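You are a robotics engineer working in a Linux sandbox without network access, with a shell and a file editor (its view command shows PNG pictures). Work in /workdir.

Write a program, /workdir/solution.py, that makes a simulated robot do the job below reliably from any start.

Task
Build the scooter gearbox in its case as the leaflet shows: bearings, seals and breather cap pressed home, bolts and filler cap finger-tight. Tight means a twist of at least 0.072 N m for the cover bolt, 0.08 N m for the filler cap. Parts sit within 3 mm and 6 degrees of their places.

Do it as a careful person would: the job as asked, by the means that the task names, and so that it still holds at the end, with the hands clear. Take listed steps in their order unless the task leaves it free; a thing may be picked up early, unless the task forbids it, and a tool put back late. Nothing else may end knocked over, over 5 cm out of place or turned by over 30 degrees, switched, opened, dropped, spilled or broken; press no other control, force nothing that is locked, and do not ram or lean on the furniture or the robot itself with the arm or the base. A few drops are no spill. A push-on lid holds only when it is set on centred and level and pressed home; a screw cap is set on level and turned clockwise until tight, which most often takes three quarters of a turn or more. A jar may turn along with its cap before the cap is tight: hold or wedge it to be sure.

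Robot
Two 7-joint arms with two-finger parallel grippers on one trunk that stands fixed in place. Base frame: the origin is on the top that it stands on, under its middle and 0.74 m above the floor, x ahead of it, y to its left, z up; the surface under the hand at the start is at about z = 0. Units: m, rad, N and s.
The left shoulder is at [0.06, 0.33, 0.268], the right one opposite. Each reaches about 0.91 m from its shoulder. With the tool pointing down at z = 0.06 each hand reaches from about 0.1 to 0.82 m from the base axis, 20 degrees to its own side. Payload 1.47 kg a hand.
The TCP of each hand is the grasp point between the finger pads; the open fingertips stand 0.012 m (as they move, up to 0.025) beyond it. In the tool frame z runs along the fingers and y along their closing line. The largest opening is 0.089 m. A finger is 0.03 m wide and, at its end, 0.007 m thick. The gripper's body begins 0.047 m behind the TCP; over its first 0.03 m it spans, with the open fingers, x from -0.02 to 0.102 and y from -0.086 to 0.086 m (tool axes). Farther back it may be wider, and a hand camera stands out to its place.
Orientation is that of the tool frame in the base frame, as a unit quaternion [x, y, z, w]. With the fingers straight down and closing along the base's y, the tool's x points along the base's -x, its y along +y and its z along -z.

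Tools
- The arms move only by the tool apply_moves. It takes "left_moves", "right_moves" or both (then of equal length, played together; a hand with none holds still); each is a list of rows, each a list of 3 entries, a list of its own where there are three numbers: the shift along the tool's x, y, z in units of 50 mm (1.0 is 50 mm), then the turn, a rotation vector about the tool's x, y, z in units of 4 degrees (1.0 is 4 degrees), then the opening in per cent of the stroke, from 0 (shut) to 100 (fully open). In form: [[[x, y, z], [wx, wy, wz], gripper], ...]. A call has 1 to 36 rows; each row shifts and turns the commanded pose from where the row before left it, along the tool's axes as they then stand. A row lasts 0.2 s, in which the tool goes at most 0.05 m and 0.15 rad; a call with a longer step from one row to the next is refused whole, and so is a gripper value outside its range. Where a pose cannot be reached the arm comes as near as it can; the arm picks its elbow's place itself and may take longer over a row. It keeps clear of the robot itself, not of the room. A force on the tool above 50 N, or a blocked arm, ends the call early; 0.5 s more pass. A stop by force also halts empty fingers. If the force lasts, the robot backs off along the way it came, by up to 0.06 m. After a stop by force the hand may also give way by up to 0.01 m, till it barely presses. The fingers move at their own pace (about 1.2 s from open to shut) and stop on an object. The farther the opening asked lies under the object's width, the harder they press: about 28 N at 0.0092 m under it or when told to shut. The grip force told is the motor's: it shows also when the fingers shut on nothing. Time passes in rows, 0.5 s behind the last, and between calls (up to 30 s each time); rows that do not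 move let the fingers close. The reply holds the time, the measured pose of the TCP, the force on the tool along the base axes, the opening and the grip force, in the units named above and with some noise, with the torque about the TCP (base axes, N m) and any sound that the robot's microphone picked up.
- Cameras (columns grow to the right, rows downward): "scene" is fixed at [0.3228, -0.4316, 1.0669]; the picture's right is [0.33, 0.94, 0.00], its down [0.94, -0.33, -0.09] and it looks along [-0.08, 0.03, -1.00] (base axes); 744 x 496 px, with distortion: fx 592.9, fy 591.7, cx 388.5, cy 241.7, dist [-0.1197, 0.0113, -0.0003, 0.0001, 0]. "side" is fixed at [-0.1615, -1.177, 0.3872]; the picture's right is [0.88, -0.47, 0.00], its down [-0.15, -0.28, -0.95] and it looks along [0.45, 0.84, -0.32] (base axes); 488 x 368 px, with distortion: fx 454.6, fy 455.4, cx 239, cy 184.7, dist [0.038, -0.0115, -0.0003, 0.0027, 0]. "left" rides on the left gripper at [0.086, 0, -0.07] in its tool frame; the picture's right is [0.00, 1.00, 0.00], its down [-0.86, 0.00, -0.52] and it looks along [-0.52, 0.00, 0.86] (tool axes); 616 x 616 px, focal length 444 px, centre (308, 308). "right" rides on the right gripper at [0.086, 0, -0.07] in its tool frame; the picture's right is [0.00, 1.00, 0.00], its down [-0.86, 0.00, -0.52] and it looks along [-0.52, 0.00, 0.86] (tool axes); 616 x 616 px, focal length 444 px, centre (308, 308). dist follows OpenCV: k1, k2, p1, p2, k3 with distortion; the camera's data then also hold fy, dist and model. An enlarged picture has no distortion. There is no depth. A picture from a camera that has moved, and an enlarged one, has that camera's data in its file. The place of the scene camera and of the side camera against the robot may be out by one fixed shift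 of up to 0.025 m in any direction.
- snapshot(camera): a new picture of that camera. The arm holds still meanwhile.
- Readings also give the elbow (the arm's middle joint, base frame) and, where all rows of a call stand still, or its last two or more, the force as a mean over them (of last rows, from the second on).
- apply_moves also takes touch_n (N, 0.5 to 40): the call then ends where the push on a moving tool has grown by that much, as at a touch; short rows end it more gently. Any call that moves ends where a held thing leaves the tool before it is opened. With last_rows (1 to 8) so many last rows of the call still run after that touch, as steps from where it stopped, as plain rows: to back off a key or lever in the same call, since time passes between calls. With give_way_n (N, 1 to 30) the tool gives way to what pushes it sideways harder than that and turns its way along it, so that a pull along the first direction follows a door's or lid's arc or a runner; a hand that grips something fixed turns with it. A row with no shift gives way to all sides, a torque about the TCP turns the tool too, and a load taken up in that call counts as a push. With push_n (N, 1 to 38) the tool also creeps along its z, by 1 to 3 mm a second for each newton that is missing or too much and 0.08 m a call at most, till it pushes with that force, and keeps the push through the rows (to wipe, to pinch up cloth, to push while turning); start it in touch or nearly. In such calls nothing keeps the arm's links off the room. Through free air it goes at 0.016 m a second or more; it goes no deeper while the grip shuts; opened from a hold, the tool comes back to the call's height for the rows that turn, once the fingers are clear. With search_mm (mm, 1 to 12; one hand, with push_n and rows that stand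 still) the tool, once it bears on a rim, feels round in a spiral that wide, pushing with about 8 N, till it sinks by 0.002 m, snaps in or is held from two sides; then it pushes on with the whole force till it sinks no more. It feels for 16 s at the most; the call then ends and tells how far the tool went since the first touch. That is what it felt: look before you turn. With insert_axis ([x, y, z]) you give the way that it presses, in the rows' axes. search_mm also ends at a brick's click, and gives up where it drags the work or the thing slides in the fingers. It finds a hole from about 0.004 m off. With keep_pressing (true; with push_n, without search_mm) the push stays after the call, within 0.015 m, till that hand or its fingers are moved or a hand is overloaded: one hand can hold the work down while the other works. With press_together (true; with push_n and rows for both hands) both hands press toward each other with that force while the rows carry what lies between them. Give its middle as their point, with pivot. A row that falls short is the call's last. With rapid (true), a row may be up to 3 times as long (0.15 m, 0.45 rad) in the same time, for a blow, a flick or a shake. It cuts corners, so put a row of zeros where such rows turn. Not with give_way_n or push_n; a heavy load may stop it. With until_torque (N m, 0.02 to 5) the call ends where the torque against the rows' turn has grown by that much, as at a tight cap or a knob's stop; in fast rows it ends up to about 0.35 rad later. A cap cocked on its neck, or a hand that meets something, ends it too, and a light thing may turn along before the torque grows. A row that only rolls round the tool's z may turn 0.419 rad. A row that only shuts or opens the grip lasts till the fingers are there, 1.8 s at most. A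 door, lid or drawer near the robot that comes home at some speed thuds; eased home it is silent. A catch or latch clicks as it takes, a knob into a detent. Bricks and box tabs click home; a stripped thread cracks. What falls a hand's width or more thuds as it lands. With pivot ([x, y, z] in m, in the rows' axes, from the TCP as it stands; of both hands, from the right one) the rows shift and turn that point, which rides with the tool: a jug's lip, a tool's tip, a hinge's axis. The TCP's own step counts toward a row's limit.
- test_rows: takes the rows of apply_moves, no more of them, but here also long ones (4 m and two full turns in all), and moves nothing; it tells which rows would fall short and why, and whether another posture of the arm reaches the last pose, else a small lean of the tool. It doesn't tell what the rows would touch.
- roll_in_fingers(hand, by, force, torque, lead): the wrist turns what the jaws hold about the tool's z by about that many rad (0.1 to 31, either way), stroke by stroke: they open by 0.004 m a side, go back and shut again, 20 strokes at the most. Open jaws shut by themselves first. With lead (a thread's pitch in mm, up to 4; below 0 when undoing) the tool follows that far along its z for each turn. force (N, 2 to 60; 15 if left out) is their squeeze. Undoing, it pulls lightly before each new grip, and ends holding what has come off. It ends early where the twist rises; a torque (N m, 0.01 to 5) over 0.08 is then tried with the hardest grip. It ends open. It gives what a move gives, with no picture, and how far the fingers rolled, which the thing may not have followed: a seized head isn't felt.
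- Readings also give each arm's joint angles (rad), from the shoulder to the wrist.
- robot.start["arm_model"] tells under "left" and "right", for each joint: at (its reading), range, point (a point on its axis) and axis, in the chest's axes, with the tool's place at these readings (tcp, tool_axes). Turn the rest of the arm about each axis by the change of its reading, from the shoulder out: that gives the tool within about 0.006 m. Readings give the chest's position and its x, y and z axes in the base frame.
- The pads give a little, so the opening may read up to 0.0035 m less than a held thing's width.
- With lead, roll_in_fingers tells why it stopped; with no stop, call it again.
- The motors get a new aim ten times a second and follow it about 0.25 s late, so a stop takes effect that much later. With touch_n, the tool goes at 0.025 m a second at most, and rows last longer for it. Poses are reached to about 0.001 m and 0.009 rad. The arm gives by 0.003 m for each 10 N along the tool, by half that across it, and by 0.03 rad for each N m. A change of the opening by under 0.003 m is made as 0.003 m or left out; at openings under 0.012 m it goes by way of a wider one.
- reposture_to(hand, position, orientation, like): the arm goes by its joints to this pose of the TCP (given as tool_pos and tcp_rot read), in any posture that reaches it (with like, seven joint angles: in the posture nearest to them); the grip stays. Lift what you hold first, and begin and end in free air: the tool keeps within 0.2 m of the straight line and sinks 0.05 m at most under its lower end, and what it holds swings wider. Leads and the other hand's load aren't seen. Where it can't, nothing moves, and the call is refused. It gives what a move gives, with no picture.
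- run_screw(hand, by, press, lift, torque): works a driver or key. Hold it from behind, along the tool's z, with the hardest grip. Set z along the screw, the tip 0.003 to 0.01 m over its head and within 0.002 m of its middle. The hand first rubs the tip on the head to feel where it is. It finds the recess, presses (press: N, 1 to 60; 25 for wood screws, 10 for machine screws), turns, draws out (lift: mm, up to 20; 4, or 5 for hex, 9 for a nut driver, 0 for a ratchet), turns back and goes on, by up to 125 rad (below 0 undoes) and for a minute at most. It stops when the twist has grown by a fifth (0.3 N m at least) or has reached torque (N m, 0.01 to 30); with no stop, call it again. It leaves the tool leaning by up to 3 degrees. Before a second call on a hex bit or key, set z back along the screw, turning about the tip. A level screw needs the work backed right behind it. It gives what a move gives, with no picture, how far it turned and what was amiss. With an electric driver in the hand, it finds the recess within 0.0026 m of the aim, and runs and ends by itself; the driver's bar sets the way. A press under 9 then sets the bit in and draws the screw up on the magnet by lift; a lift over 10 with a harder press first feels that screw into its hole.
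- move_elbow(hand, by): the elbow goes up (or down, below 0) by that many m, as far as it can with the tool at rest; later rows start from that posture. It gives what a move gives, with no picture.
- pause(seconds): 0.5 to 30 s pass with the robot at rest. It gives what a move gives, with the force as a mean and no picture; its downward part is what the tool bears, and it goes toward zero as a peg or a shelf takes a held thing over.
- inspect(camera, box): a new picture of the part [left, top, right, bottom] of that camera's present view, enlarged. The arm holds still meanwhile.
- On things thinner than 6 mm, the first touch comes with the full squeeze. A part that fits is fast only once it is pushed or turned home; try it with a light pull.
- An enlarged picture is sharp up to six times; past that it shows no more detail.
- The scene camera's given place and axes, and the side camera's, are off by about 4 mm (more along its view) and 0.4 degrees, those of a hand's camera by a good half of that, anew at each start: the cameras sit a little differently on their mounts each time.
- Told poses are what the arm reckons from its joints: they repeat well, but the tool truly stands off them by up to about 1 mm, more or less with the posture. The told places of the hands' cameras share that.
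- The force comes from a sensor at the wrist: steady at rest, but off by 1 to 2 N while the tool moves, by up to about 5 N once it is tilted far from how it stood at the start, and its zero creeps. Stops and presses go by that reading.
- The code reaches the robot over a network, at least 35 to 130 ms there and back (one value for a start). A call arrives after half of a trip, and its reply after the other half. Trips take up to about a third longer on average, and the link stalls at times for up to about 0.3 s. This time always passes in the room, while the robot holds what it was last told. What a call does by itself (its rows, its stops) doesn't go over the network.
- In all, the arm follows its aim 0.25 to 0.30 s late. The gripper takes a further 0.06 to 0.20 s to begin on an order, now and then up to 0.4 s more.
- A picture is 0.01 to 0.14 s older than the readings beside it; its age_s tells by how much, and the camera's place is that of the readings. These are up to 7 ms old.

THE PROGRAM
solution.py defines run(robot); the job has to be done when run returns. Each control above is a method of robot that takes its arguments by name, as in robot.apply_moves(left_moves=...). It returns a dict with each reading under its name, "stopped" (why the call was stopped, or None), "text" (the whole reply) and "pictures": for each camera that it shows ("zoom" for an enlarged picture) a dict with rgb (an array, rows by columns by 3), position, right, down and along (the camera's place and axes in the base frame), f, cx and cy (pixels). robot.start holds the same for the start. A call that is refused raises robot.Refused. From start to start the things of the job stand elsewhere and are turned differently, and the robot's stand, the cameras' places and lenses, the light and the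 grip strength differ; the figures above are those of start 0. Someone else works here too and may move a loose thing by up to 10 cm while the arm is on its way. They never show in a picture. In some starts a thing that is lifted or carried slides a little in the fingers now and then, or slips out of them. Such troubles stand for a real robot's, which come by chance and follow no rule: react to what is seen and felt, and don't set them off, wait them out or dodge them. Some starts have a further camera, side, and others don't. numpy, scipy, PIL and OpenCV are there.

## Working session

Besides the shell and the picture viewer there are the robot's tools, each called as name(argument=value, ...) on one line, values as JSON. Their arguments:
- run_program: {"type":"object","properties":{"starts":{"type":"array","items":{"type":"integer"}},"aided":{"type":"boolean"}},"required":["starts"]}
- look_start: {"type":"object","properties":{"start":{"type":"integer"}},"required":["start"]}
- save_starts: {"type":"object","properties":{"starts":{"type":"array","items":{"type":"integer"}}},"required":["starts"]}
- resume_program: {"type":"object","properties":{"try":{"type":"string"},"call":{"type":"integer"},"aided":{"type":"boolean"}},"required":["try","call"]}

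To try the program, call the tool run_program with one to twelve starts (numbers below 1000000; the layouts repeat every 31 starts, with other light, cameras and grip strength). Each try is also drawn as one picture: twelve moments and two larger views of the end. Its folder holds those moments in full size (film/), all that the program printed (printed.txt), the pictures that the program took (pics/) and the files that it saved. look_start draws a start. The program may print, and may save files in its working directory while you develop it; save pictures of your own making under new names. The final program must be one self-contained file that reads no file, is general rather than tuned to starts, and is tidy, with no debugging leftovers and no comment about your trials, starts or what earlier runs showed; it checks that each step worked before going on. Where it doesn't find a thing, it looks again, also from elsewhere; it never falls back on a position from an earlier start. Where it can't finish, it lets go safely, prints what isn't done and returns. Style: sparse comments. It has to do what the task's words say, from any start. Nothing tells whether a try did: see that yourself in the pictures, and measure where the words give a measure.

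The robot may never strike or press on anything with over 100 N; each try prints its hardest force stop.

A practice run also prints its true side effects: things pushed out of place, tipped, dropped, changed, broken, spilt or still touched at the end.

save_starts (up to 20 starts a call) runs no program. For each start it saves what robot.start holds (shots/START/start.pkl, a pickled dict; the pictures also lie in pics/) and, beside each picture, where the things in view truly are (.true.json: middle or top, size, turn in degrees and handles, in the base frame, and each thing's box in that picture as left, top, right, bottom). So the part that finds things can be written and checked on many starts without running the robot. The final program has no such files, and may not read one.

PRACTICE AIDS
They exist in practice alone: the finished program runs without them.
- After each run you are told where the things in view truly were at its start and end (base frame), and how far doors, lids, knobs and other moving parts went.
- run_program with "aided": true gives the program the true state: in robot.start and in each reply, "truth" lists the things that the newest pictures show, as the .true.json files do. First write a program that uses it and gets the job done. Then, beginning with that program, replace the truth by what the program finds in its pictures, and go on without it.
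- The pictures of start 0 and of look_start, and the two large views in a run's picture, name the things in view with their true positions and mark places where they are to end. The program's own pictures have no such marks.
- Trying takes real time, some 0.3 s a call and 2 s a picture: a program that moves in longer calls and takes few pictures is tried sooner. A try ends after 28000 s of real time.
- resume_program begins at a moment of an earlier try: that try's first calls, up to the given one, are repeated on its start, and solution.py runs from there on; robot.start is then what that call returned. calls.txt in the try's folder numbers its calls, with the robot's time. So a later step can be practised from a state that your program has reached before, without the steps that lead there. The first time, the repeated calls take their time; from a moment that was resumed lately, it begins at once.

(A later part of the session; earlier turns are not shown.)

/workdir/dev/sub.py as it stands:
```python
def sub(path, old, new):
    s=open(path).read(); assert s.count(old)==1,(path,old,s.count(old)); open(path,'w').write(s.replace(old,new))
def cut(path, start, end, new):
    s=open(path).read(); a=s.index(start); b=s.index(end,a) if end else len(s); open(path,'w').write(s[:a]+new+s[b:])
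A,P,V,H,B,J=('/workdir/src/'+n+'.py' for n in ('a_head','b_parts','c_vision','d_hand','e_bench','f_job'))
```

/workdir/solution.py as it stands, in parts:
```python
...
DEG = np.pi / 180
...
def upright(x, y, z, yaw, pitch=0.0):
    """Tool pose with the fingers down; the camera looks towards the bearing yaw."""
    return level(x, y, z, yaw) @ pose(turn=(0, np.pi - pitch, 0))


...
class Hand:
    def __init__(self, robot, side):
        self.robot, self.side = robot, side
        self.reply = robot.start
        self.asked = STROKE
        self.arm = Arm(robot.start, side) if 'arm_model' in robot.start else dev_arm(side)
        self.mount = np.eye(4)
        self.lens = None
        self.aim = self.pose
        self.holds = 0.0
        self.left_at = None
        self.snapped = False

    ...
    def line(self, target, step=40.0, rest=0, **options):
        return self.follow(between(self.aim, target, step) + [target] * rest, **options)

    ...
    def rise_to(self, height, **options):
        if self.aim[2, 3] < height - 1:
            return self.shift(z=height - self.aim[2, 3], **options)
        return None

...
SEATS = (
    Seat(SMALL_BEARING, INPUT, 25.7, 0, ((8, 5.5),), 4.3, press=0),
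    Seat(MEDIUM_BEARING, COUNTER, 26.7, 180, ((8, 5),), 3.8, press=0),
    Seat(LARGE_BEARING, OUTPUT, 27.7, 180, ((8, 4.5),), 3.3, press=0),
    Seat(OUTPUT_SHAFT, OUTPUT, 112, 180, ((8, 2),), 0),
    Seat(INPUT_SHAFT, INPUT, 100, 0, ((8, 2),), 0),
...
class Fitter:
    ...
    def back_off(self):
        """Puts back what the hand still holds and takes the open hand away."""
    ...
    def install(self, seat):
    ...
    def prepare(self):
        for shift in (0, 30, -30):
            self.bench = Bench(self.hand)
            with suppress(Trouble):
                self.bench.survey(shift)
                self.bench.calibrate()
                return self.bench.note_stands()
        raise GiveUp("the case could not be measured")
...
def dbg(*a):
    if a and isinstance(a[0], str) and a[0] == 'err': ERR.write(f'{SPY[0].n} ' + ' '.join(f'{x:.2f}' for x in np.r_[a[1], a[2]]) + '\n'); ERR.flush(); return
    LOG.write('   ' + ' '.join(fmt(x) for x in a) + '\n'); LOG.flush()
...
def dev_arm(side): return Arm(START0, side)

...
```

```bash
cd /workdir && sed -n 331,580p src/f_job.py; cat dev/full.py dev/drops2.py dev/build.py dev/show.sh dev/seat.sh
```

```text
            if self.over(home) < stop + 0.4 or push[2] > limit:
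                break
            hand.shift(*0.2 * push[:2] * (np.hypot(*push[:2]) > 1), -1.3)
        dbg("fed", self.over(home), hand.force - free)

    def enter(self, home, yaw, gates, stop, limit, sweep=1.0):
        """Takes the part down through the gates, feeling round for each one at which it catches."""
        hand = self.hand
        self.free = hand.force
        for number, (mouth, through) in enumerate(gates):
            for tried, (x, y) in enumerate(PROBES):
                if tried or not number:
                    shift = sweep * level(0, 0, 0, yaw)[:3, :2] @ (x, y)
                    self.line_up(self.holding_at(pose(shift) @ home, yaw, mouth + 2))
                elif self.over(home) > mouth + 4:
                    hand.shift(z=mouth + 2 - self.over(home), step=2, touch_n=4)
                self.feed(home, through - 1.2 if number + 1 < len(gates) else stop, limit)
                if self.over(home) < through:
                    break
                hand.ease()
                hand.shift(z=max(mouth + 5 - self.over(home), 3), step=2)
                self.check_hold()
            else:
                raise Trouble(f"the {self.kind.name} does not go into its seat")

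    def let_go(self, play):
        hand = self.hand
        hand.ease()
        hand.grip(hand.opening + play)
        hand.shift(z=abs(GRASPS[self.kind].depth) + 10, step=5)

    def press(self, seat, home, yaw):
        """Presses a part home with the fingertips."""
        hand = self.hand
        tool = upright(*home[:3, 3] + (0, 0, tip_reach(seat.press)), yaw)
        hand.grip(seat.press)
        if hand.tips > home[2, 3] + 30:
            hand.line(pose((0, 0, 20)) @ tool, step=10, touch_n=4)
        hand.line(pose((0, 0, -2)) @ tool, step=1.5, touch_n=4)
        dbg("touch", hand.tips - home[2, 3])
        for force in (15, 28, 38, 46, 49):
            if hand.snapped or force > 40 and hand.tips < home[2, 3] + 0.7 and seat.kind is DOWEL:
                break
            hand.bear_down(force)
            dbg("press", hand.tips - home[2, 3], hand.force, hand.snapped)
        proud = hand.tips - home[2, 3]
        hand.ease()
        hand.shift(z=10, step=5)
        if not hand.snapped and proud > (2 if seat.kind is DOWEL else 1.2):
            raise Trouble(f"the {seat.kind.name} stands proud of its seat")

    def sight(self, kind, home, above):
        """The pose of a part that stands about so far above its home, and the share of its edges that show."""
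        view = self.hand.view_of(carry(pose((0, 0, above)) @ home, kind.edges[:, :3]), 8)
        guesses = [pose((0, 0, above + step)) @ home for step in (0, -2, 2, 4)]
        if 0 < kind.period < np.pi:
            guesses = [best_turn(view, kind.edges, guess, kind.period)[1] for guess in guesses]
        place, share = max((fit([view], kind.edges, guess, leeway(kind, 0.5, 1, 0.01), (1.5, 0.7, 0.3)) for guess in guesses),
                           key=lambda entry: entry[1])
        dbg("sight", kind.name, (place - home)[:3, 3], place[:2, 2] / DEG, share)
        return place, share

    def screw(self, seat, home, above):
        """Runs a part that stands so far above its home down its thread and tightens it."""
        hand, kind, stopped = self.hand, seat.kind, False
        hand.ease()
        for _ in range(9):
            if not hand.holds:
                hand.grip(GRASPS[kind].width + 8)
                place, share = self.sight(kind, home, above)
                if share < 0.3:
                    raise Trouble(f"the {kind.name} does not show in its hole")
                above = place[2, 3] - home[2, 3]
                yaw = yaw_of(hand.pose) + 60 * DEG * (hand.reading("joint angles")[6] > -1.8)
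                hand.line(grasp_pose(kind, place, nearest_turn(kind, place, yaw)), step=3)
                if stopped and self.tighten():
                    hand.shift(z=GRASPS[kind].depth + 10, step=5)
                    return
            rolled, stopped = hand.roll(13, seat.lead)
            above = max(above - seat.lead * rolled / (2 * np.pi), 0)
        raise Trouble(f"the {kind.name} does not come tight")

    def tighten(self):
        """Turns the part in small steps until it holds a steady twist."""
        hand, opening = self.hand, self.hand.opening
        twists, zero = [], hand.twist
        hand.grip(0)
        while len(twists) < 20 and not (len(twists) > 2 and min(twists[-3:]) > TIGHT):
            hand.line(hand.aim @ pose(turn=(0, 0, 1.5 * DEG)))
            twists.append(hand.twist - zero)
        dbg("twists", zero, np.array(twists), hand.opening)
        hand.grip(opening)
        return min(twists[-3:]) > TIGHT

    def confirm(self, seat, home):
        kind = seat.kind
        self.hand.rise_to(seat.height + (70 if kind.radius < 50 else 120), step=15)
        place, share = self.sight(kind, home, 0)
        felt = seat.lead or seat.press is not None
        if share < 0.35 or place[2, 3] > home[2, 3] + (3.5 if felt else 2) or tilt_of(place) > 4.5 * DEG:
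            raise Trouble(f"the {kind.name} does not sit in its place")

    # Starting over

    def set_down(self, place, yaw):
        """Lowers the held part onto the table or into its stand and lets go of it."""
        hand = self.hand
        try:
            self.check_hold()
            self.enter(place, yaw, ((18, 3),), -1, 4, 1.5)
        except Trouble:
            if not hand.holds:
                raise
            hand.line(self.holding_at(place, yaw, -2), step=1.5, touch_n=3)
        down = self.over(place) < 4
        self.let_go(6)
        if down:
            self.bench.loose.append((self.kind, place))
            hand.left_at = None

    def resting_place(self, rest):
        """A place and a yaw of the hand for setting down the held part, which will have the pose rest there."""
        kind, discs = self.kind, self.bench.obstacles(self.bench.case)
        stands = tilt_of(rest) < 45 * DEG
        if stands and (kind.raised or kind is BOLT):
            places = [self.origin[0] if self.origin else level(*self.bench.last_seen[kind])]
        else:
            places = [level(x, y, kind.height) for x in range(80, 381, 30) for y in range(-700, -579, 40)]
            places.sort(key=lambda place: -leeway_of(kind, place, discs[discs[:, 3] > 0]))

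        def merit(option):
            tool = self.holding_at(*option)
            wrist_out = distance(wrist_of(tool), SHOULDER) - distance(tool[:3, 3], SHOULDER)
            top_out = (tool @ self.held @ rest)[:2, 2] @ (tool[:2, 3] - SHOULDER[:2]) / distance(tool[:3, 3], SHOULDER)
            return min(room(tool, self.hand.opening + 6, discs[discs[:, 3] > 0]), 15) - strain(tool) + wrist_out / 100 + 5 * top_out

        return max(product(places[:6], np.arange(0, 360, 15) * DEG), key=merit)

    def set_right(self, kind, place, tool, rest):
        """Takes a part that lies badly with an odd grip and sets it down where and as it can be taken better."""
        hand = self.hand
        self.missed.append(tool)
        self.hover(kind, tool, cramped(tool), ODD_PLAY)
        self.close_on(kind, tool)
        self.held, self.seen = inverse(hand.pose) @ place @ inverse(rest), None
        self.held[1, 3] = 0
        self.lift()
        place, yaw = self.resting_place(rest)
        tool = self.holding_at(place, yaw)
        dbg("rest", place[:3, 3], yaw / DEG, tilt_of(rest) / DEG, tool[:3, 2])
        self.bench.go_over(pose((0, 0, 45)) @ tool, cramped(tool), 260)
        self.set_down(place, yaw)
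        if tilt_of(rest) > 45 * DEG:
            self.bench.forget(place)
            hand.left_at = place[:3, 3]

    def back_off(self):
        """Puts back what the hand still holds and takes the open hand away."""
        hand = self.hand
        with suppress(Trouble):
            if hand.holds and self.seen is not None:
                hand.ease()
                hand.rise_to(self.bench.built_up + self.kind.height + 30, step=5)
                self.take_to(*self.origin, 30)
                self.set_down(*self.origin)
        with suppress(Trouble):
            if hand.holds:
                hand.line(at_height(hand.aim, 30), step=5, touch_n=4)
        hand.holds = 0.0
        with suppress(Trouble):
            hand.ease()
            if not hand.asked:
                hand.grip(min(hand.opening + 6, STROKE))
            hand.line(drawn_back(hand.aim, 30), step=5)

    def revisit(self, seat):
        """The pose of a part that was let go at its seat, if it is still there."""
        kind, mouth = seat.kind, seat.gates[0][0]
        tool = self.at_seat(seat, 0)
        self.hover(kind, pose((0, 0, mouth)) @ tool, cramped(tool), GRASPS[kind].play)
        view = self.hand.view_of(carry(self.home, ((0, 0, 0), (0, 0, mouth))), kind.radius + 12)
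        guesses = [pose((0, 0, z)) @ self.home for z in np.arange(0, mouth + 4, 4)]
        place, share = max((measure(view, kind, guess, 6, leeway(kind, 2, 2, 0.05)) for guess in guesses),
                           key=lambda entry: entry[1])
        dbg("revisit", (place - self.home)[:3, 3], place[:2, 2] / DEG, share)
        return place if share > 0.5 else None

    def find(self, seat):
        """Where the part is: at its seat if it was just let go there, where it has fallen, or where it was seen."""
        released, self.released = self.released, False
        place = self.revisit(seat) if released else None
        if place is not None:
            return place
        if self.hand.left_at is not None:
            return self.bench.hunt(seat.kind, self.hand.left_at)
        return self.bench.where(seat.kind)

    def attempt(self, seat):
        hand, kind = self.hand, seat.kind
        place, yaw = self.find(seat), yaw_of(self.at_seat(seat, 0))
        dbg("found", kind.middle(place), tilt_of(place) / DEG)
        if seat.takes(place, self.home):
            self.hover(kind, grasp_pose(kind, place, yaw), cramped(self.at_seat(seat, 0)), GRASPS[kind].play)
        else:
            self.pick(seat, place)
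            self.home = self.bring(seat, yaw)
            hand.snapped = False
            self.enter(self.home, yaw, seat.gates, seat.stop, seat.limit)
            place, self.released = hand.pose @ self.held, True
            if not seat.lead:
                self.let_go(3 if seat.height < CASE.top and seat.press is not None else 6)
        if seat.lead:
            self.screw(seat, self.home, (place - self.home)[2, 3])
        elif seat.press is not None:
            self.press(seat, self.home, yaw)
        self.confirm(seat, self.home)

    def install(self, seat):
        hand, bench, kind = self.hand, self.bench, seat.kind
        self.home = bench.case @ level(*seat.spot, seat.height - CASE.top)
        self.origin, self.released, self.missed, hand.left_at, hand.snapped = None, False, [], None, False
        for _ in range(10):
            try:
                self.attempt(seat)
                break
            except (Trouble, hand.robot.Refused) as trouble:
                dbg("TROUBLE", trouble)
                print(f"{trouble}; starting over")
                self.back_off()
        else:
            raise GiveUp(f"the {kind.name} could not be fitted")
        bench.wanted[kind] -= 1
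        bench.fitted.append((kind, self.home))
        bench.built_up = max(bench.built_up, seat.height)
        if kind.period > np.pi:
            bench.layer = (kind, seat.height)

    def prepare(self):
        for shift in (0, 30, -30):
            self.bench = Bench(self.hand)
            with suppress(Trouble):
                self.bench.survey(shift)
                self.bench.calibrate()
                return self.bench.note_stands()
        raise GiveUp("the case could not be measured")
def run(robot):
    f = begin(robot); hand = f.hand
    if not RESUME:
        left = Hand(hand.robot, 'left')
        left.rise_to(390); left.line(upright(320,170,400,-20*DEG))
        f.prepare()
        mark(f, 's0')
    first = FIRST if 'FIRST' in globals() else int(RESUME['name'][1:]) if RESUME else 0
    try:
        for n, seat in list(enumerate(SEATS))[first:globals().get('LAST', 99)]:
            dbg('#####', n, seat.kind.name)
            f.install(seat)
            mark(f, f's{n + 1}')
        hand.rise_to(240)
        print('done')
    except (GiveUp, Trouble) as e:
        print('gave up at', n, e); dbg('GAVE UP', e)
    import resource; dbg('RSS', resource.getrusage(resource.RUSAGE_SELF).ru_maxrss // 1024)
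def run(robot):
    f = begin(robot); hand = f.hand; bench = f.bench
    rng = dice(robot)
    left = Hand(hand.robot, 'left')
    left.rise_to(390); left.line(upright(320,170,400,-20*DEG))
    f.prepare(); bench = f.bench
    mark(f, 's0')
    first = int(rng.choice([0, 0, 3, 3, 4, 5]))
    dbg('FIRST', first)
    out = open('drops.jsonl', 'w')
    try:
        for n, seat in enumerate(SEATS[:7]):
            dbg('#####', n, seat.kind.name)
            if n < first:
                f.install(seat); mark(f, f's{n + 1}'); continue
            if seat.kind in (GASKET, COVER) and first != 7: continue
            FUSE[0] = rng.integers(9, 30); f.home = None
            try: f.attempt(seat, False)
            except Trouble as e: dbg('TROUBLE', e)
            except GiveUp as e: dbg('GIVEUP', e); continue
            bench.wanted[seat.kind] -= 1
            if FUSE[0] is not None:
                FUSE[0] = None; f.back_off(); bench.loose = [t for t in bench.loose if t[1] is not (bench.places(seat.kind) + [None])[0]]; continue
            x, y, z = hand.xyz
            hand.holds = 0; hand.asked = 88; hand.shift(z=30)
            calls = []
            for turn in (60, -60):
                yaw = bearing_of((x, y)) + np.pi + turn * DEG
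                tool = upright(0, 0, 0, yaw, -15 * DEG)
                lens = np.array([x - 85 * np.cos(yaw), y - 85 * np.sin(yaw), 330])
                bench.go_over(pose(lens - carry(tool, LENS)) @ tool)
                hand.view((143, 100, 473, 430)); calls.append(hand.robot.n)
                hand.view(); calls.append(hand.robot.n)
            out.write(json.dumps(dict(n=n, kind=seat.kind.name, first=first, at=[x, y, z], calls=calls)) + '\n'); out.flush()
        print('done', first)
    except (GiveUp, Trouble, robot.Refused) as e:
        print('gave up at', n, e); dbg('GAVE UP', e)
"""build.py main.py [try mark]"""
import sys,json,glob
src=''.join(open(f).read() for f in sorted(glob.glob('/workdir/src/[a-y]_*.py')))
res=None
if len(sys.argv)>2:
    d=glob.glob(f'/workdir/runs/{sys.argv[2]}*')[0]
    res=[r for r in map(json.loads,open(d+'/state.jsonl')) if r['name']==sys.argv[3]][-1]
    print(d.split('/')[-1],'call',res['call'])
open('/workdir/solution.py','w').write(src+f'RESUME = {res!r}\n'+open('/workdir/src/z_dev.py').read()+open(sys.argv[1]).read())
import py_compile; py_compile.compile('/workdir/solution.py',cfile='/tmp/x.pyc',doraise=True)
#!/bin/bash
# show.sh run [from-call] [to-call]: condensed log
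f=$(ls -d /workdir/runs/$1*|head -1)/log.txt
awk -v a=${2:-0} -v b=${3:-99999} '/^[0-9]+ /{n=$1} n>=a && n<=b' $f | grep -v -E '^[0-9]+ (inspec|snapsh|repost ->.*o=[0-9./]*$)' | sed -E 's/ w=\[-?0\. +-?0\. +-?0\. *\]//; s/ w=\[ *-?0\. +-?0\. +-?0\. *\]//; s/apply_ //; s/ +/ /g; s/stopped in row/row/; s/ \(right hand\)//' | cut -c1-${W:-220}
#!/bin/bash
# seat.sh run seat [pattern]: notes of one seat, each with the last call number
f=$(ls -d /workdir/runs/$1*|head -1)/log.txt
awk -v s=$2 '/^[0-9]+ /{n=$1} /##### /{on=($2==s)} on{ if ($0 ~ /^ /) print n $0; else print }' $f | grep -E "${3:-^[0-9]+   |STOP|reach|heard|roll_i}" | sed -E 's/ w=\[ *-?0\. +-?0\. +-?0\. *\]//; s/apply_ //; s/ +/ /g; s/stopped in row/row/; s/ \(right hand\)//; s/\[ /[/g' | cut -c1-${W:-200}
```

```bash
cd /workdir && cat > src/g_run.py <<'EOF'


def run(robot):
    fitter, spare = Fitter(robot), Hand(robot, "left")
    remaining = list(SEATS)
    try:
        spare.rise_to(390)
        spare.line(upright(320, 170, 400, -20 * DEG))
        fitter.prepare()
        while remaining:
            fitter.install(remaining[0])
            remaining.pop(0)
    except (GiveUp, Trouble, robot.Refused) as trouble:
        print(f"Stopped: {trouble}. Not fitted: {', '.join(seat.kind.name for seat in remaining)}.")
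        with suppress(robot.Refused):
            fitter.back_off()
    else:
        print("The gearbox is assembled.")
    with suppress(Trouble, robot.Refused):
        fitter.hand.rise_to(240)
EOF
cat > dev/final.py <<'EOF'
"""Builds the tidy solution.py."""
import glob, re, py_compile
src = ''.join(open(f).read() for f in sorted(glob.glob('/workdir/src/[a-y]_*.py')))
src = ''.join(l for l in src.splitlines(True) if not l.strip().startswith('dbg('))
src = src.replace(" if 'arm_model' in robot.start else dev_arm(side)", "")
assert 'dbg' not in src and 'dev_' not in src
open('/workdir/solution.py', 'w').write(src)
py_compile.compile('/workdir/solution.py', cfile='/tmp/x.pyc', doraise=True)
print(len(src.splitlines()), 'lines;', sum(len(l) > 120 for l in src.splitlines()), 'long')
EOF
python dev/final.py; python dev/build.py dev/full.py
```

```text
1712 lines; 15 long
```

run_program(starts=[526,544,515,501])

```text
start 526: the program crashed; ended at 144 s after 75 calls; force stops 0; side effects: none; picture: runs/038_start526/film.png
truly, at the start (base frame, m): input shaft middle [0.399, -0.324, 0.047], turned -84.0 degrees; countershaft middle [0.408, -0.408, 0.032], turned -84.0 degrees; output shaft middle [0.417, -0.493, 0.052], turned -84.0 degrees; final gear middle [0.247, -0.643, 0.011], turned -86.0 degrees; thrust washer middle [0.379, -0.557, 0.015], turned -105.0 degrees; hollow dowel middle [0.098, -0.649, 0.009], turned -73.0 degrees; hollow dowel middle [0.384, -0.729, 0.009], turned -124.0 degrees; case gasket middle [0.35, -0.109, 0.013], turned -100.0 degrees; gearbox cover middle [0.126, -0.164, 0.009], turned -90.0 degrees; small ball bearing middle [0.11, -0.508, 0.005], turned -70.0 degrees; medium ball bearing middle [0.078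, -0.594, 0.006], turned -109.0 degrees; large ball bearing middle [0.139, -0.758, 0.006], turned -92.0 degrees; cover bolt middle [0.428, -0.639, 0.018], turned -91.0 degrees; cover bolt middle [0.428, -0.675, 0.018], turned -91.0 degrees; cover bolt middle [0.427, -0.711, 0.018], turned -91.0 degrees; cover bolt middle [0.426, -0.747, 0.018], turned -91.0 degrees
truly, at the end (base frame, m): input shaft middle [0.399, -0.324, 0.047], turned -84.0 degrees; countershaft middle [0.408, -0.408, 0.032], turned -84.0 degrees; output shaft middle [0.417, -0.493, 0.052], turned -84.0 degrees; final gear middle [0.247, -0.643, 0.011], turned -86.0 degrees; thrust washer middle [0.379, -0.557, 0.015], turned -105.0 degrees; hollow dowel middle [0.098, -0.649, 0.009], turned -73.0 degrees; hollow dowel middle [0.384, -0.729, 0.009], turned -124.0 degrees; case gasket middle [0.35, -0.109, 0.013], turned -100.0 degrees; gearbox cover middle [0.126, -0.164, 0.009], turned -90.0 degrees; small ball bearing middle [0.253, -0.483, 0.029], turned 147.0 degrees; medium ball bearing middle [0.078, -0.594, 0.006], turned -109.0 degrees; large ball bearing middle [0.139, -0.758, 0.006], turned -92.0 degrees; cover bolt middle [0.428, -0.639, 0.018], turned -91.0 degrees; cover bolt middle [0.428, -0.675, 0.018], turned -91.0 degrees; cover bolt middle [0.427, -0.711, 0.018], turned -91.0 degrees; cover bolt middle [0.426, -0.747, 0.018], turned -91.0 degrees
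the part slipped out of the fingers; starting over
Traceback (most recent call last):
  File "solution.py", line 1867, in run
    f.install(seat)
    ~~~~~~~~~^^^^^^
  File "solution.py", line 1694, in install
    self.attempt(seat)
    ~~~~~~~~~~~~^^^^^^
  File "solution.py", line 1670, in attempt
    place, yaw = self.find(seat), yaw_of(self.at_seat(seat, 0))
                 ~~~~~~~~~^^^^^^
  File "solution.py", line 1665, in find
    return self.bench.hunt(seat.kind, self.hand.left_at)
           ~~~~~~~~~~~~~~~^^^^^^^^^^^^^^^^^^^^^^^^^^^^^^
  File "solution.py", line 1128, in hunt
    place = self.examine(kind, spot, turn)
  File "solution.py", line 1109, in examine
    sightings, look = list(self.sightings(kind, spot)), kind.fallen
                      ~~~~^^^^^^^^^^^^^^^^^^^^^^^^^^^^
  File "solution.py", line 1101, in sightings
    fits = settle([close], look, leading(guesses, 8, lambda a, b: a[:3, 2] @ b[:3, 2] > 0.95))
  File "solution.py", line 539, in settle
    places = [fit(views, kind.edges, guess, (6, 6, 6, 0.15, 0.15, 0.03), reaches)[0] for guess in guesses]
              ~~~^^^^^^^^^^^^^^^^^^^^^^^^^^^^^^^^^^^^^^^^^^^^^^^^^^^^^^^^^^^^^^^^
  File "solution.py", line 1821, in fit
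    if len(views) <= 2 and not (len(a) > 1 and a[1] == (3, 1.5)) and SPY and r[1] > BEST.get(SPY[0].n, -1):
                                               ^^^^^^^^^^^^^^^^
ValueError: operands could not be broadcast together with shapes (4,) (2,)

start 544: the program crashed; ended at 379 s after 296 calls; force stops 0; side effects: none; picture: runs/038_start544/film.png
truly, at the start (base frame, m): input shaft middle [0.404, -0.34, 0.047], turned -90.0 degrees; countershaft middle [0.405, -0.425, 0.032], turned -90.0 degrees; output shaft middle [0.405, -0.51, 0.052], turned -90.0 degrees; final gear middle [0.249, -0.626, 0.011], turned -78.0 degrees; thrust washer middle [0.343, -0.593, 0.015], turned -87.0 degrees; hollow dowel middle [0.155, -0.759, 0.009], turned -118.0 degrees; hollow dowel middle [0.131, -0.669, 0.009], turned -129.0 degrees; case gasket middle [0.346, -0.142, 0.013], turned -82.0 degrees; gearbox cover middle [0.136, -0.153, 0.009], turned -101.0 degrees; small ball bearing middle [0.15, -0.583, 0.005], turned -121.0 degrees; medium ball bearing middle [0.026, -0.617, 0.006], turned -117.0 degrees; large ball bearing middle [0.034, -0.727, 0.006], turned -73.0 degrees; cover bolt middle [0.412, -0.616, 0.018], turned -77.0 degrees; cover bolt middle [0.42, -0.651, 0.018], turned -77.0 degrees; cover bolt middle [0.428, -0.686, 0.018], turned -77.0 degrees; cover bolt middle [0.436, -0.721, 0.018], turned -77.0 degrees
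truly, at the end (base frame, m): input shaft middle [0.24, -0.373, 0.059], turned -100.0 degrees; countershaft middle [0.24, -0.423, 0.045], turned -100.0 degrees; output shaft middle [0.24, -0.477, 0.066], turned -100.0 degrees; final gear middle [0.25, -0.626, 0.011], turned -78.0 degrees; thrust washer middle [0.343, -0.593, 0.015], turned -87.0 degrees; hollow dowel middle [0.155, -0.759, 0.009], turned -118.0 degrees; hollow dowel middle [0.131, -0.669, 0.009], turned -129.0 degrees; case gasket middle [0.346, -0.142, 0.013], turned -82.0 degrees; gearbox cover middle [0.136, -0.153, 0.009], turned -101.0 degrees; small ball bearing middle [0.24, -0.373, 0.021], turned -63.0 degrees; medium ball bearing middle [0.24, -0.423, 0.022], turned -47.0 degrees; large ball bearing middle [0.24, -0.477, 0.022], turned -23.0 degrees; cover bolt middle [0.412, -0.616, 0.018], turned -77.0 degrees; cover bolt middle [0.42, -0.651, 0.018], turned -77.0 degrees; cover bolt middle [0.428, -0.686, 0.018], turned -77.0 degrees; cover bolt middle [0.436, -0.721, 0.018], turned -77.0 degrees
the part slipped out of the fingers; starting over
Traceback (most recent call last):
  File "solution.py", line 1867, in run
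    f.install(seat)
    ~~~~~~~~~^^^^^^
  File "solution.py", line 1694, in install
    self.attempt(seat)
    ~~~~~~~~~~~~^^^^^^
  File "solution.py", line 1670, in attempt
    place, yaw = self.find(seat), yaw_of(self.at_seat(seat, 0))
                 ~~~~~~~~~^^^^^^
  File "solution.py", line 1665, in find
    return self.bench.hunt(seat.kind, self.hand.left_at)
           ~~~~~~~~~~~~~~~^^^^^^^^^^^^^^^^^^^^^^^^^^^^^^
  File "solution.py", line 1128, in hunt
    place = self.examine(kind, spot, turn)
  File "solution.py", line 1109, in examine
    sightings, look = list(self.sightings(kind, spot)), kind.fallen
                      ~~~~^^^^^^^^^^^^^^^^^^^^^^^^^^^^
  File "solution.py", line 1101, in sightings
    fits = settle([close], look, leading(guesses, 8, lambda a, b: a[:3, 2] @ b[:3, 2] > 0.95))
  File "solution.py", line 539, in settle
    places = [fit(views, kind.edges, guess, (6, 6, 6, 0.15, 0.15, 0.03), reaches)[0] for guess in guesses]
              ~~~^^^^^^^^^^^^^^^^^^^^^^^^^^^^^^^^^^^^^^^^^^^^^^^^^^^^^^^^^^^^^^^^
  File "solution.py", line 1821, in fit
    if len(views) <= 2 and not (len(a) > 1 and a[1] == (3, 1.5)) and SPY and r[1] > BEST.get(SPY[0].n, -1):
                                               ^^^^^^^^^^^^^^^^
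ValueError: operands could not be broadcast together with shapes (4,) (2,)

start 515: the program crashed; ended at 323 s after 240 calls; force stops 0; side effects: none; picture: runs/038_start515/film.png
truly, at the start (base frame, m): input shaft middle [0.408, -0.332, 0.047], turned -97.0 degrees; countershaft middle [0.399, -0.417, 0.032], turned -97.0 degrees; output shaft middle [0.389, -0.501, 0.052], turned -97.0 degrees; final gear middle [0.266, -0.623, 0.011], turned -101.0 degrees; thrust washer middle [0.416, -0.575, 0.015], turned -83.0 degrees; hollow dowel middle [0.187, -0.668, 0.009], turned -60.0 degrees; hollow dowel middle [0.179, -0.703, 0.009], turned -89.0 degrees; case gasket middle [0.394, -0.15, 0.013], turned -89.0 degrees; gearbox cover middle [0.199, -0.141, 0.009], turned -104.0 degrees; small ball bearing middle [0.053, -0.539, 0.005], turned -52.0 degrees; medium ball bearing middle [0.068, -0.601, 0.006], turned -112.0 degrees; large ball bearing middle [0.112, -0.747, 0.006], turned -101.0 degrees; cover bolt middle [0.446, -0.638, 0.018], turned -96.0 degrees; cover bolt middle [0.442, -0.673, 0.018], turned -96.0 degrees; cover bolt middle [0.438, -0.709, 0.018], turned -96.0 degrees; cover bolt middle [0.435, -0.745, 0.018], turned -96.0 degrees
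truly, at the end (base frame, m): input shaft middle [0.408, -0.332, 0.047], turned -97.0 degrees; countershaft middle [0.399, -0.417, 0.032], turned -97.0 degrees; output shaft middle [0.389, -0.501, 0.052], turned -97.0 degrees; final gear middle [0.266, -0.623, 0.011], turned -101.0 degrees; thrust washer middle [0.416, -0.575, 0.015], turned -83.0 degrees; hollow dowel middle [0.187, -0.668, 0.009], turned -60.0 degrees; hollow dowel middle [0.179, -0.703, 0.009], turned -89.0 degrees; case gasket middle [0.394, -0.15, 0.013], turned -89.0 degrees; gearbox cover middle [0.199, -0.141, 0.009], turned -104.0 degrees; small ball bearing middle [0.247, -0.444, 0.029], turned -145.0 degrees; medium ball bearing middle [0.068, -0.601, 0.006], turned -112.0 degrees; large ball bearing middle [0.112, -0.747, 0.006], turned -101.0 degrees; cover bolt middle [0.446, -0.638, 0.018], turned -96.0 degrees; cover bolt middle [0.442, -0.673, 0.018], turned -96.0 degrees; cover bolt middle [0.438, -0.709, 0.018], turned -96.0 degrees; cover bolt middle [0.435, -0.745, 0.018], turned -96.0 degrees
the small bearing met something above its seat; starting over
the small bearing met something above its seat; starting over
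the small bearing met something above its seat; starting over
the small bearing met something above its seat; starting over
the small bearing met something above its seat; starting over
Traceback (most recent call last):
  File "solution.py", line 1867, in run
    f.install(seat)
    ~~~~~~~~~^^^^^^
  File "solution.py", line 1694, in install
    self.attempt(seat)
    ~~~~~~~~~~~~^^^^^^
  File "solution.py", line 1670, in attempt
    place, yaw = self.find(seat), yaw_of(self.at_seat(seat, 0))
                 ~~~~~~~~~^^^^^^
  File "solution.py", line 1665, in find
    return self.bench.hunt(seat.kind, self.hand.left_at)
           ~~~~~~~~~~~~~~~^^^^^^^^^^^^^^^^^^^^^^^^^^^^^^
  File "solution.py", line 1128, in hunt
    place = self.examine(kind, spot, turn)
  File "solution.py", line 1109, in examine
    sightings, look = list(self.sightings(kind, spot)), kind.fallen
                      ~~~~^^^^^^^^^^^^^^^^^^^^^^^^^^^^
  File "solution.py", line 1101, in sightings
    fits = settle([close], look, leading(guesses, 8, lambda a, b: a[:3, 2] @ b[:3, 2] > 0.95))
  File "solution.py", line 539, in settle
    places = [fit(views, kind.edges, guess, (6, 6, 6, 0.15, 0.15, 0.03), reaches)[0] for guess in guesses]
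              ~~~^^^^^^^^^^^^^^^^^^^^^^^^^^^^^^^^^^^^^^^^^^^^^^^^^^^^^^^^^^^^^^^^
  File "solution.py", line 1821, in fit
    if len(views) <= 2 and not (len(a) > 1 and a[1] == (3, 1.5)) and SPY and r[1] > BEST.get(SPY[0].n, -1):
                                               ^^^^^^^^^^^^^^^^
ValueError: operands could not be broadcast together with shapes (4,) (2,)

start 501: the program ran to its end; ended at 1920 s after 987 calls; force stops 0; side effects: none; picture: runs/038_start501/film.png
truly, at the start (base frame, m): input shaft middle [0.409, -0.348, 0.047], turned -96.0 degrees; countershaft middle [0.401, -0.432, 0.032], turned -96.0 degrees; output shaft middle [0.393, -0.517, 0.052], turned -96.0 degrees; final gear middle [0.248, -0.641, 0.011], turned -70.0 degrees; thrust washer middle [0.348, -0.602, 0.015], turned -86.0 degrees; hollow dowel middle [0.213, -0.725, 0.009], turned -108.0 degrees; hollow dowel middle [0.286, -0.724, 0.009], turned -74.0 degrees; case gasket middle [0.361, -0.119, 0.013], turned -79.0 degrees; gearbox cover middle [0.179, -0.164, 0.009], turned -93.0 degrees; small ball bearing middle [0.023, -0.497, 0.005], turned -113.0 degrees; medium ball bearing middle [0.127, -0.682, 0.006], turned -116.0 degrees; large ball bearing middle [0.054, -0.651, 0.006], turned -65.0 degrees; cover bolt middle [0.414, -0.602, 0.018], turned -89.0 degrees; cover bolt middle [0.415, -0.638, 0.018], turned -89.0 degrees; cover bolt middle [0.416, -0.674, 0.018], turned -89.0 degrees; cover bolt middle [0.416, -0.71, 0.018], turned -89.0 degrees
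truly, at the end (base frame, m): input shaft middle [0.24, -0.373, 0.059], turned -97.0 degrees; countershaft middle [0.24, -0.423, 0.045], turned -110.0 degrees; output shaft middle [0.24, -0.477, 0.066], turned -104.0 degrees; final gear middle [0.24, -0.477, 0.054], turned -49.0 degrees; thrust washer middle [0.24, -0.423, 0.059], turned -81.0 degrees; hollow dowel middle [0.298, -0.413, 0.065], turned -73.0 degrees; hollow dowel middle [0.179, -0.475, 0.065], turned -79.0 degrees; case gasket middle [0.239, -0.432, 0.065], turned -90.0 degrees; gearbox cover middle [0.239, -0.432, 0.074], turned -90.0 degrees; small ball bearing middle [0.24, -0.373, 0.021], turned -22.0 degrees; medium ball bearing middle [0.24, -0.423, 0.022], turned -64.0 degrees; large ball bearing middle [0.24, -0.477, 0.022], turned -14.0 degrees; cover bolt middle [0.205, -0.343, 0.064], turned -91.0 degrees; cover bolt middle [0.285, -0.518, 0.064], turned 113.0 degrees; cover bolt middle [0.195, -0.518, 0.064], turned 83.0 degrees; cover bolt middle [0.275, -0.343, 0.064], turned -23.0 degrees
done
```

```bash
cd /workdir && python - <<'EOF'
exec(open('/workdir/dev/sub.py').read())
sub('/workdir/src/z_dev.py', "not (len(a) > 1 and a[1] == (3, 1.5))", "not (len(a) > 1 and tuple(a[1]) == (3, 1.5))")
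EOF
dev/show.sh 038_start515 35 100 | cut -c1-200; echo; dev/show.sh 038_start526 50 80 | cut -c1-200
```

```text
35 r2 d=[0. 0. 0.] g=88.8 -> t=64 p=[ 241.4 -430.5 234.5] yaw=15.9 tilt=[0.1 0. ] F=[ 0. -0.2 0. ] T=[0.02 0. 0. ] o=89.0/0
36 r2 d=[0. 0. 0.] g=88.8 -> t=65 p=[ 241.4 -430.4 234.5] yaw=15.9 tilt=[0.1 0. ] F=[ 0.1 -0.2 0.1] T=[0.02 0. 0.01] o=89.0/0
38 r13 d=[0. 0. 0.] w=[ 0. 0. -90.] g=88.8 -> t=68 p=[ 241.6 -430.1 234.7] yaw=106.1 tilt=[-0. 0.2] F=[-0.2 -0.3 0. ] T=[ 0.03 -0.04 -0.01] o=89.0/0
40 r13 d=[0. 0. 0.] w=[ 0. 0. -90.] g=88.8 -> t=72 p=[ 241.3 -430.3 234.8] yaw=-163.8 tilt=[ 0.2 -0.1] F=[-0.1 0. -0.2] T=[ 0. -0.02 -0.01] o=89.0/0
42 r13 d=[0. 0. 0.] w=[ 0. 0. -90.] g=88.8 -> t=75 p=[ 241.2 -430.4 234.7] yaw=-73.9 tilt=[0.3 0.2] F=[-0.1 -0.4 -0.2] T=[ 0.05 -0.02 0. ] o=89.0/0
44 r4 d=[ 0. 0. 105.] g=88.8 -> t=76 p=[ 240.9 -430.7 129.7] yaw=-74.0 tilt=[-0. 0.2] F=[-0.1 -0.3 -0.2] T=[ 0.03 -0.01 0. ] o=89.0/0
46 r13 d=[0. 0. 0.] w=[ 0. 0. 90.] g=88.8 -> t=80 p=[ 241.1 -430.7 130.3] yaw=-164.3 tilt=[-0.2 -0. ] F=[ 0. -0.3 -0.1] T=[0.05 0. 0. ] o=89.0/0
48 r13 d=[0. 0. 0.] w=[ 0. 0. 90.] g=88.8 -> t=83 p=[ 241.3 -430.1 130.1] yaw=105.8 tilt=[-0.2 -0. ] F=[ 0.1 -0.4 -0.2] T=[0.05 0.01 0. ] o=89.0/0
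50 r13 d=[0. 0. 0.] w=[ 0. 0. 90.] g=88.8 -> t=86 p=[ 240.9 -430.6 129.6] yaw=16.1 tilt=[-0.2 0.1] F=[-0.2 -0.3 -0.2] T=[ 0.04 -0.03 0. ] o=89.0/0
 calibrated 0.63 [ 1.14 -0.55 -0.56] [ 0.12 -0.29 -0.18]
52 r1 d=[0. 0. 0.] g=88.8 -> t=88 p=[ 241. -430.6 129.7] yaw=16.1 tilt=[-0.1 0.1] F=[-0.2 -0.2 -0.2] T=[ 0.03 -0.03 -0.01] o=89.0/0
===== s0 at call 52
 ##### 0 small bearing
 found [ 53.05 -539.76 5. ] 0.00
 usual 15 0.00
53 r3 d=[ 0. 0. -80.] g=43.6 -> t=89 p=[ 240.8 -430.3 209.9] yaw=16.1 tilt=[-0.2 -0.1] F=[-0.1 -0.4 0.1] T=[0.06 0. 0. ] o=44.2/0
54 r1 d=[-5.5 -5.5 0. ] g=43.6 -> t=90 p=[ 248.4 -434.2 210. ] yaw=16.0 tilt=[-0.2 -0. ] F=[-0.1 -0.2 -0.1] T=[0.02 0. 0. ] o=44.2/0
58 r1 d=[ 4.9 -1.6 0. ] g=43.6 -> t=102 p=[ 52.8 -539.5 210.5] yaw=-110.0 tilt=[-0.2 0.1] F=[ 0.1 -0.3 -0.2] T=[0.04 0.02 0. ] o=44.2/0
59 r5 d=[ 0. 0. 130.5] g=43.6 -> t=103 p=[ 52.9 -539.8 79.7] yaw=-110.0 tilt=[-0. 0.3] F=[ 0.1 -0.3 -0.2] T=[0.03 0.01 0. ] o=44.2/0
 look small bearing [-0.83 4.08 -0.34] -0.34 0.86
61 r3 d=[ 3.6 -2.2 33.3] g=43.6 touch_n=5 -> t=105 p=[ 52.7 -535.1 46.7] yaw=-110.0 tilt=[0.1 0.3] F=[ 0.2 -0.4 -0.1] T=[0.06 0.02 0. ] o=44.2/0
62 r7 d=[ 0. 0. 17.5] g=43.6 touch_n=5 -> t=107 p=[ 52.2 -535.5 28.8] yaw=-110.0 tilt=[ 0.1 -0.1] F=[ 0. -0.5 -0.1] T=[0.07 0. 0. ] o=44.2/0
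63 r2 d=[0. 0. 0.] g=0.0 -> t=109 p=[ 52.1 -535.4 28.8] yaw=-110.0 tilt=[ 0.1 -0.1] F=[-0.4 -0.4 0.2] T=[ 0.07 -0.02 0. ] o=31.7/28
 grip 31.70 [-0.13 0.23 0.12] [-0.4 -0.4 0.2]
 ref [-0.2 0.18 19.14] [ 0.3 -0.18 19.13] [ 0.07 -0.18 19.39] [-0.62 0.43] 0.92 0.92
65 r6 d=[ 0. 0. -25.] g=0.0 -> t=111 p=[ 52.2 -535.7 53.8] yaw=-110.0 tilt=[ 0. -0.3] F=[ 0. -0.3 -0.6] T=[ 0.04 -0.01 0. ] o=31.7/28
 carry 108.79 0.00
66 r13 d=[209.9 162.6 -56.5] w=[ -0.6 -0.8 -20.1] g=0.0 -> t=114 p=[ 242. -372.6 109.2] yaw=-90.0 tilt=[ 0.5 -1. ] F=[ 0. -0.4 -0.4] T=[ 0.06 -0.01 0. ] o=31.7/28
 hold [ 0.3 -0.18 19.13] [-0. -0.02 0.02] -0.01 [-0.64 0.44] 0.86
 locate [-0.48 0.18 0.41] 0.15 0.14
69 r5 d=[ 0.6 -0.4 51. ] w=[ 0. 0.2 -0. ] g=0.0 touch_n=6 -> t=116 p=[ 241.2 -372.7 79.9] yaw=-90.2 tilt=[ 0.4 -1.1] F=[-0.7 -0.6 -0.7] T=[0.08 0.01 0.01] o=31.7/28 STOP row 3: touch
 TROUBLE the small bearing met something above its seat
70 r5 d=[ -0.3 0.2 -23.8] g=0.0 -> t=118 p=[ 241.4 -372.9 104.9] yaw=-90.2 tilt=[ 0.5 -1. ] F=[-0.2 -0.4 -0.6] T=[ 0.06 -0.03 0.01] o=31.7/28
 carry 111.70 52.89
71 r14 d=[-201.1 -172. 46.1] w=[ 0.2 -0.1 20.1] g=0.0 -> t=121 p=[ 52.3 -535.3 58.9] yaw=-109.9 tilt=[ 0.1 -0.5] F=[ 0.1 -0.3 -0.5] T=[0.06 0.01 0.01] o=31.7/28
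 hold [ 0.31 -0.19 19.14] [ 0.02 0.02 -0.01] -0.00 [-0.66 0.41] 0.93
73 r4 d=[ 0.1 -0.1 10. ] g=0.0 touch_n=6 -> t=122 p=[ 52.4 -535.8 50. ] yaw=-109.9 tilt=[ 0.1 -0.5] F=[-0.1 -0.1 -0.4] T=[ 0.03 -0.02 0.01] o=31.7/28
 lined [0.12 0.1 1.19]
74 r1 d=[ 0. -0. 1.3] g=0.0 -> t=123 p=[ 52.4 -535.9 48.3] yaw=-109.9 tilt=[ 0.1 -0.5] F=[-0.2 -0.2 -0.4] T=[ 0.03 -0.03 0.01] o=31.7/28
75 r1 d=[ 0. -0. 1.3] g=0.0 -> t=124 p=[ 52.4 -535.7 47.1] yaw=-109.9 tilt=[ 0.1 -0.5] F=[-0.1 -0.3 -0.3] T=[ 0.05 -0.01 0. ] o=31.7/28
76 r1 d=[ 0. -0. 1.3] g=0.0 -> t=125 p=[ 52.6 -535.9 45.6] yaw=-109.9 tilt=[ 0. -0.4] F=[-0.1 -0.5 -0.4] T=[ 0.07 -0.02 0.01] o=31.7/28
77 r1 d=[ 0. -0. 1.3] g=0.0 -> t=126 p=[ 52.7 -535.8 44.7] yaw=-109.9 tilt=[ 0. -0.4] F=[-0.1 -0.4 -0.3] T=[ 0.06 -0.01 0. ] o=31.7/28
78 r1 d=[ 0. -0. 1.3] g=0.0 -> t=126 p=[ 52.5 -535.7 43.3] yaw=-109.9 tilt=[ 0. -0.4] F=[-0.2 -0.4 -0.4] T=[ 0.06 -0.04 0. ] o=31.7/28
79 r1 d=[ 0. -0. 1.3] g=0.0 -> t=127 p=[ 52.6 -535.6 41.8] yaw=-109.9 tilt=[ 0. -0.4] F=[-0.2 -0.4 -0.2] T=[ 0.05 -0.03 0. ] o=31.7/28
80 r1 d=[ 0. -0. 1.3] g=0.0 -> t=128 p=[ 52.3 -535.5 40.4] yaw=-109.9 tilt=[ 0. -0.4] F=[-0.2 -0.4 -0.3] T=[ 0.06 -0.03 0.01] o=31.7/28
81 r1 d=[ 0. -0. 1.3] g=0.0 -> t=129 p=[ 52.3 -536.6 39.3] yaw=-110.1 tilt=[-0. -1.] F=[-0.4 -0.3 -0.4] T=[ 0.03 -0.05 0. ] o=31.7/28
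82 r1 d=[ 0. -0. 1.3] g=0.0 -> t=130 p=[ 52.3 -536.4 38.3] yaw=-109.9 tilt=[-0. -1.] F=[-0.2 -0.2 -0.5] T=[ 0.03 -0.03 -0.01] o=31.7/28
83 r1 d=[ 0. -0. 1.3] g=0.0 -> t=130 p=[ 52.1 -536. 36.9] yaw=-109.9 tilt=[-0. -1.] F=[-0.2 -0.3 -0.5] T=[ 0.05 -0.03 0. ] o=31.7/28
84 r1 d=[ 0. -0. 1.3] g=0.0 -> t=131 p=[ 52. -536. 35.5] yaw=-109.9 tilt=[-0. -1.] F=[-0.1 -0.5 -0.4] T=[ 0.08 -0.02 0. ] o=31.7/28
85 r1 d=[ 0. -0. 1.3] g=0.0 -> t=132 p=[ 52.1 -536.3 34.3] yaw=-109.9 tilt=[-0. -1.] F=[-0.2 -0.3 -0.4] T=[ 0.04 -0.03 0. ] o=31.7/28
86 r1 d=[ 0. -0. 1.3] g=0.0 -> t=133 p=[ 52.2 -536.1 32.5] yaw=-110.1 tilt=[-0. -1.] F=[-0.3 -0.4 -0.4] T=[ 0.05 -0.04 0. ] o=31.7/28
87 r1 d=[ 0. -0. 1.3] g=0.0 -> t=134 p=[ 52.2 -536.1 31.6] yaw=-109.9 tilt=[-0. -1.] F=[ 0. -0.3 -0.5] T=[0.05 0.01 0.01] o=31.7/28
88 r1 d=[ 0. -0. 1.3] g=0.0 -> t=134 p=[ 52.1 -536.3 30.3] yaw=-109.9 tilt=[-0. -1.] F=[-0.2 -0.5 -0.4] T=[ 0.06 -0.03 0. ] o=31.7/28
89 r1 d=[ 0. -0. 1.3] g=0.0 -> t=135 p=[ 52.4 -536. 29.1] yaw=-109.9 tilt=[-0. -1.] F=[-0.2 -0.3 -0.3] T=[ 0.04 -0.02 0. ] o=31.7/28
90 r1 d=[ 0. -0. 1.3] g=0.0 -> t=136 p=[ 52.2 -536.4 28.6] yaw=-110.1 tilt=[-0.1 -0.8] F=[-0.3 0.1 3.6] T=[ 0.1 0.02 -0.01] o=31.7/28
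 fed -0.21 [-0.4 0.4 4.1]
91 r1 d=[-0.6 0.2 -1.9] g=0.0 -> t=137 p=[ 52.2 -536.3 29.4] yaw=-109.9 tilt=[-0. -1.] F=[-0.2 -0.2 -0.6] T=[ 0.03 -0.02 0. ] o=31.7/28
92 r2 d=[0. 0. 0.] g=37.7 -> t=138 p=[ 52. -536.7 29.4] yaw=-109.9 tilt=[-0. -1.] F=[-0.1 -0.3 -0.2] T=[ 0.05 -0.02 0. ] o=37.8/0
93 r4 d=[ -0.2 0.1 -15.5] g=37.7 -> t=140 p=[ 52.2 -536.7 45. ] yaw=-109.9 tilt=[-0. -1.] F=[-0.2 -0.3 -0.1] T=[ 0.05 -0.03 -0.02] o=37.8/0
94 r6 d=[ -0.3 0. -30. ] g=37.7 -> t=141 p=[ 52. -537.2 75.2] yaw=-110.0 tilt=[ 0.1 -1.1] F=[-0.2 -0.3 -0.2] T=[ 0.05 -0.02 -0.01] o=37.8/0
 found [ 52.23 -535.63 4.66] 0.54
 usual 14.64 0.54
95 r4 d=[ -1.6 1. -135.9] g=43.6 -> t=143 p=[ 51.2 -536.2 211.3] yaw=-110.1 tilt=[-0.1 -0.9] F=[-0.1 -0.1 -0.5] T=[ 0.01 -0.01 0. ] o=43.5/0
96 r1 d=[-8.1 2.6 0.1] g=43.6 -> t=144 p=[ 51.8 -545.5 210.7] yaw=-109.9 tilt=[-0.2 -0.7] F=[-0.3 -0.3 -0.5] T=[ 0.04 -0.03 0. ] o=43.5/0
98 r1 d=[ 1.9 -9. 0. ] g=43.6 -> t=146 p=[ 51.9 -535.9 210.2] yaw=-169.9 tilt=[-0.2 -0.2] F=[-0.3 -0.4 -0.3] T=[ 0.04 -0.05 0. ] o=43.5/0
99 r5 d=[ 0. 0. 130.8] g=43.6 -> t=148 p=[ 51.9 -535.2 79.4] yaw=-169.9 tilt=[-0.1 -0. ] F=[-0.2 -0.2 -0.2] T=[ 0.02 -0.04 0. ] o=43.5/0
 look small bearing [-0.46 -0.85 -0.2 ] -0.53 0.95

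50 r13 d=[0. 0. 0.] w=[ 0. 0. 90.] g=88.8 -> t=88 p=[ 237.7 -430.4 130.2] yaw=15.5 tilt=[-0.2 -0.3] F=[0. 0.1 0.3] T=[-0.02 -0.02 0. ] o=88.8/0
 calibrated 0.88 [-0.43 0.82 2.05] [-0.09 -0.14 -0.09]
52 r1 d=[0. 0. 0.] g=88.8 -> t=90 p=[ 237.7 -430.3 130.2] yaw=15.6 tilt=[-0.2 -0.3] F=[0.1 0.2 0.4] T=[-0.03 0. 0. ] o=88.8/0
===== s0 at call 52
 ##### 0 small bearing
 found [ 107.94 -505.5 5. ] 0.00
 usual 15 0.00
53 r3 d=[ 0. 0. -80.] g=43.6 -> t=92 p=[ 236.9 -430. 210.1] yaw=15.6 tilt=[-0. 0.1] F=[ 0.2 0. -0.2] T=[0. 0.02 0. ] o=43.2/0
54 r1 d=[-7.7 -7.7 0. ] g=43.6 -> t=92 p=[ 246.9 -436.1 210.2] yaw=15.5 tilt=[-0. 0.3] F=[-0.1 0.1 0. ] T=[-0.01 -0.03 0. ] o=43.2/0
58 r1 d=[ 8.4 -32. 0. ] g=43.6 -> t=108 p=[ 107.3 -505.6 210. ] yaw=-150.1 tilt=[ 0. -0.1] F=[0.2 0.1 0. ] T=[0.01 0.03 0.01] o=43.2/0
59 r5 d=[ 0. 0. 130.5] g=43.6 -> t=110 p=[ 107.7 -505.2 80. ] yaw=-150.1 tilt=[-0. 0.1] F=[0.3 0. 0.1] T=[-0.01 0.04 0. ] o=43.2/0
 look small bearing [ 1.49 -2. -0.03] -0.03 0.93
61 r3 d=[ 0.3 2.5 33. ] g=43.6 touch_n=5 -> t=112 p=[ 108.9 -507.6 46.9] yaw=-150.1 tilt=[-0. 0.1] F=[0.1 0. 0.3] T=[0. 0. 0.] o=43.2/0
62 r7 d=[ 0. 0. 17.5] g=43.6 touch_n=5 -> t=114 p=[ 109. -507.4 29.7] yaw=-150.1 tilt=[0.1 0.1] F=[ 0.1 0.2 -0.1] T=[-0.04 0. 0. ] o=43.2/0
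63 r2 d=[0. 0. 0.] g=0.0 -> t=116 p=[ 109. -507.5 29.7] yaw=-150.0 tilt=[-0. 0.1] F=[0.2 0.4 0.2] T=[-0.03 0.02 0. ] o=31.6/27
 grip 31.60 [-0.41 0.01 0.71] [0.2 0.4 0.2]
 ref [ 0.35 0.26 19.73] [ 0.41 0.04 19.73] [ 0.48 0.04 19.65] [ 0.05 -0.02] 0.96 0.96
65 r6 d=[ 0. 0. -25.] g=0.0 -> t=118 p=[ 109.3 -507.6 54.6] yaw=-150.1 tilt=[-0. 0.1] F=[ 0. 0.3 -0.2] T=[-0.04 -0.01 0.01] o=31.6/28
 carry 109.44 0.00
66 r14 d=[223.6 43.1 -55.2] w=[ 0.1 0.1 -60. ] g=0.0 -> t=120 p=[ 245.4 -438.5 109.7] yaw=-106.4 tilt=[-0.3 0. ] F=[ 0.1 -0.2 0.3] T=[0.03 0. 0. ] o=0.0/23 STOP row 10: the held thing left the tool; t
 TROUBLE the part slipped out of the fingers
67 r2 d=[0. 0. 0.] g=6.0 -> t=122 p=[ 245.6 -438.3 109.6] yaw=-106.5 tilt=[-0.3 0. ] F=[0.1 0.1 0.2] T=[-0.01 0. 0. ] o=6.0/0
68 r6 d=[ -0. 0. -30.] g=6.0 -> t=124 p=[ 245.4 -438.2 139.9] yaw=-106.5 tilt=[-0.2 0. ] F=[0.3 0. 0.2] T=[-0.01 0.03 0. ] o=6.0/0
69 r2 d=[ -0.1 -0.4 -70.3] g=6.0 -> t=125 p=[ 245.8 -438.7 210.4] yaw=-106.4 tilt=[-0.1 0.1] F=[0.1 0. 0.1] T=[ 0.01 0.01 -0.01] o=6.0/0
73 r2 d=[0. 0. 0.] g=6.0 -> t=140 p=[ 216.3 -495.5 260. ] yaw=-130.2 tilt=[ 9.6 11.4] F=[-0.2 0.4 0. ] T=[-0.04 -0.05 -0.01] o=6.0/0
```

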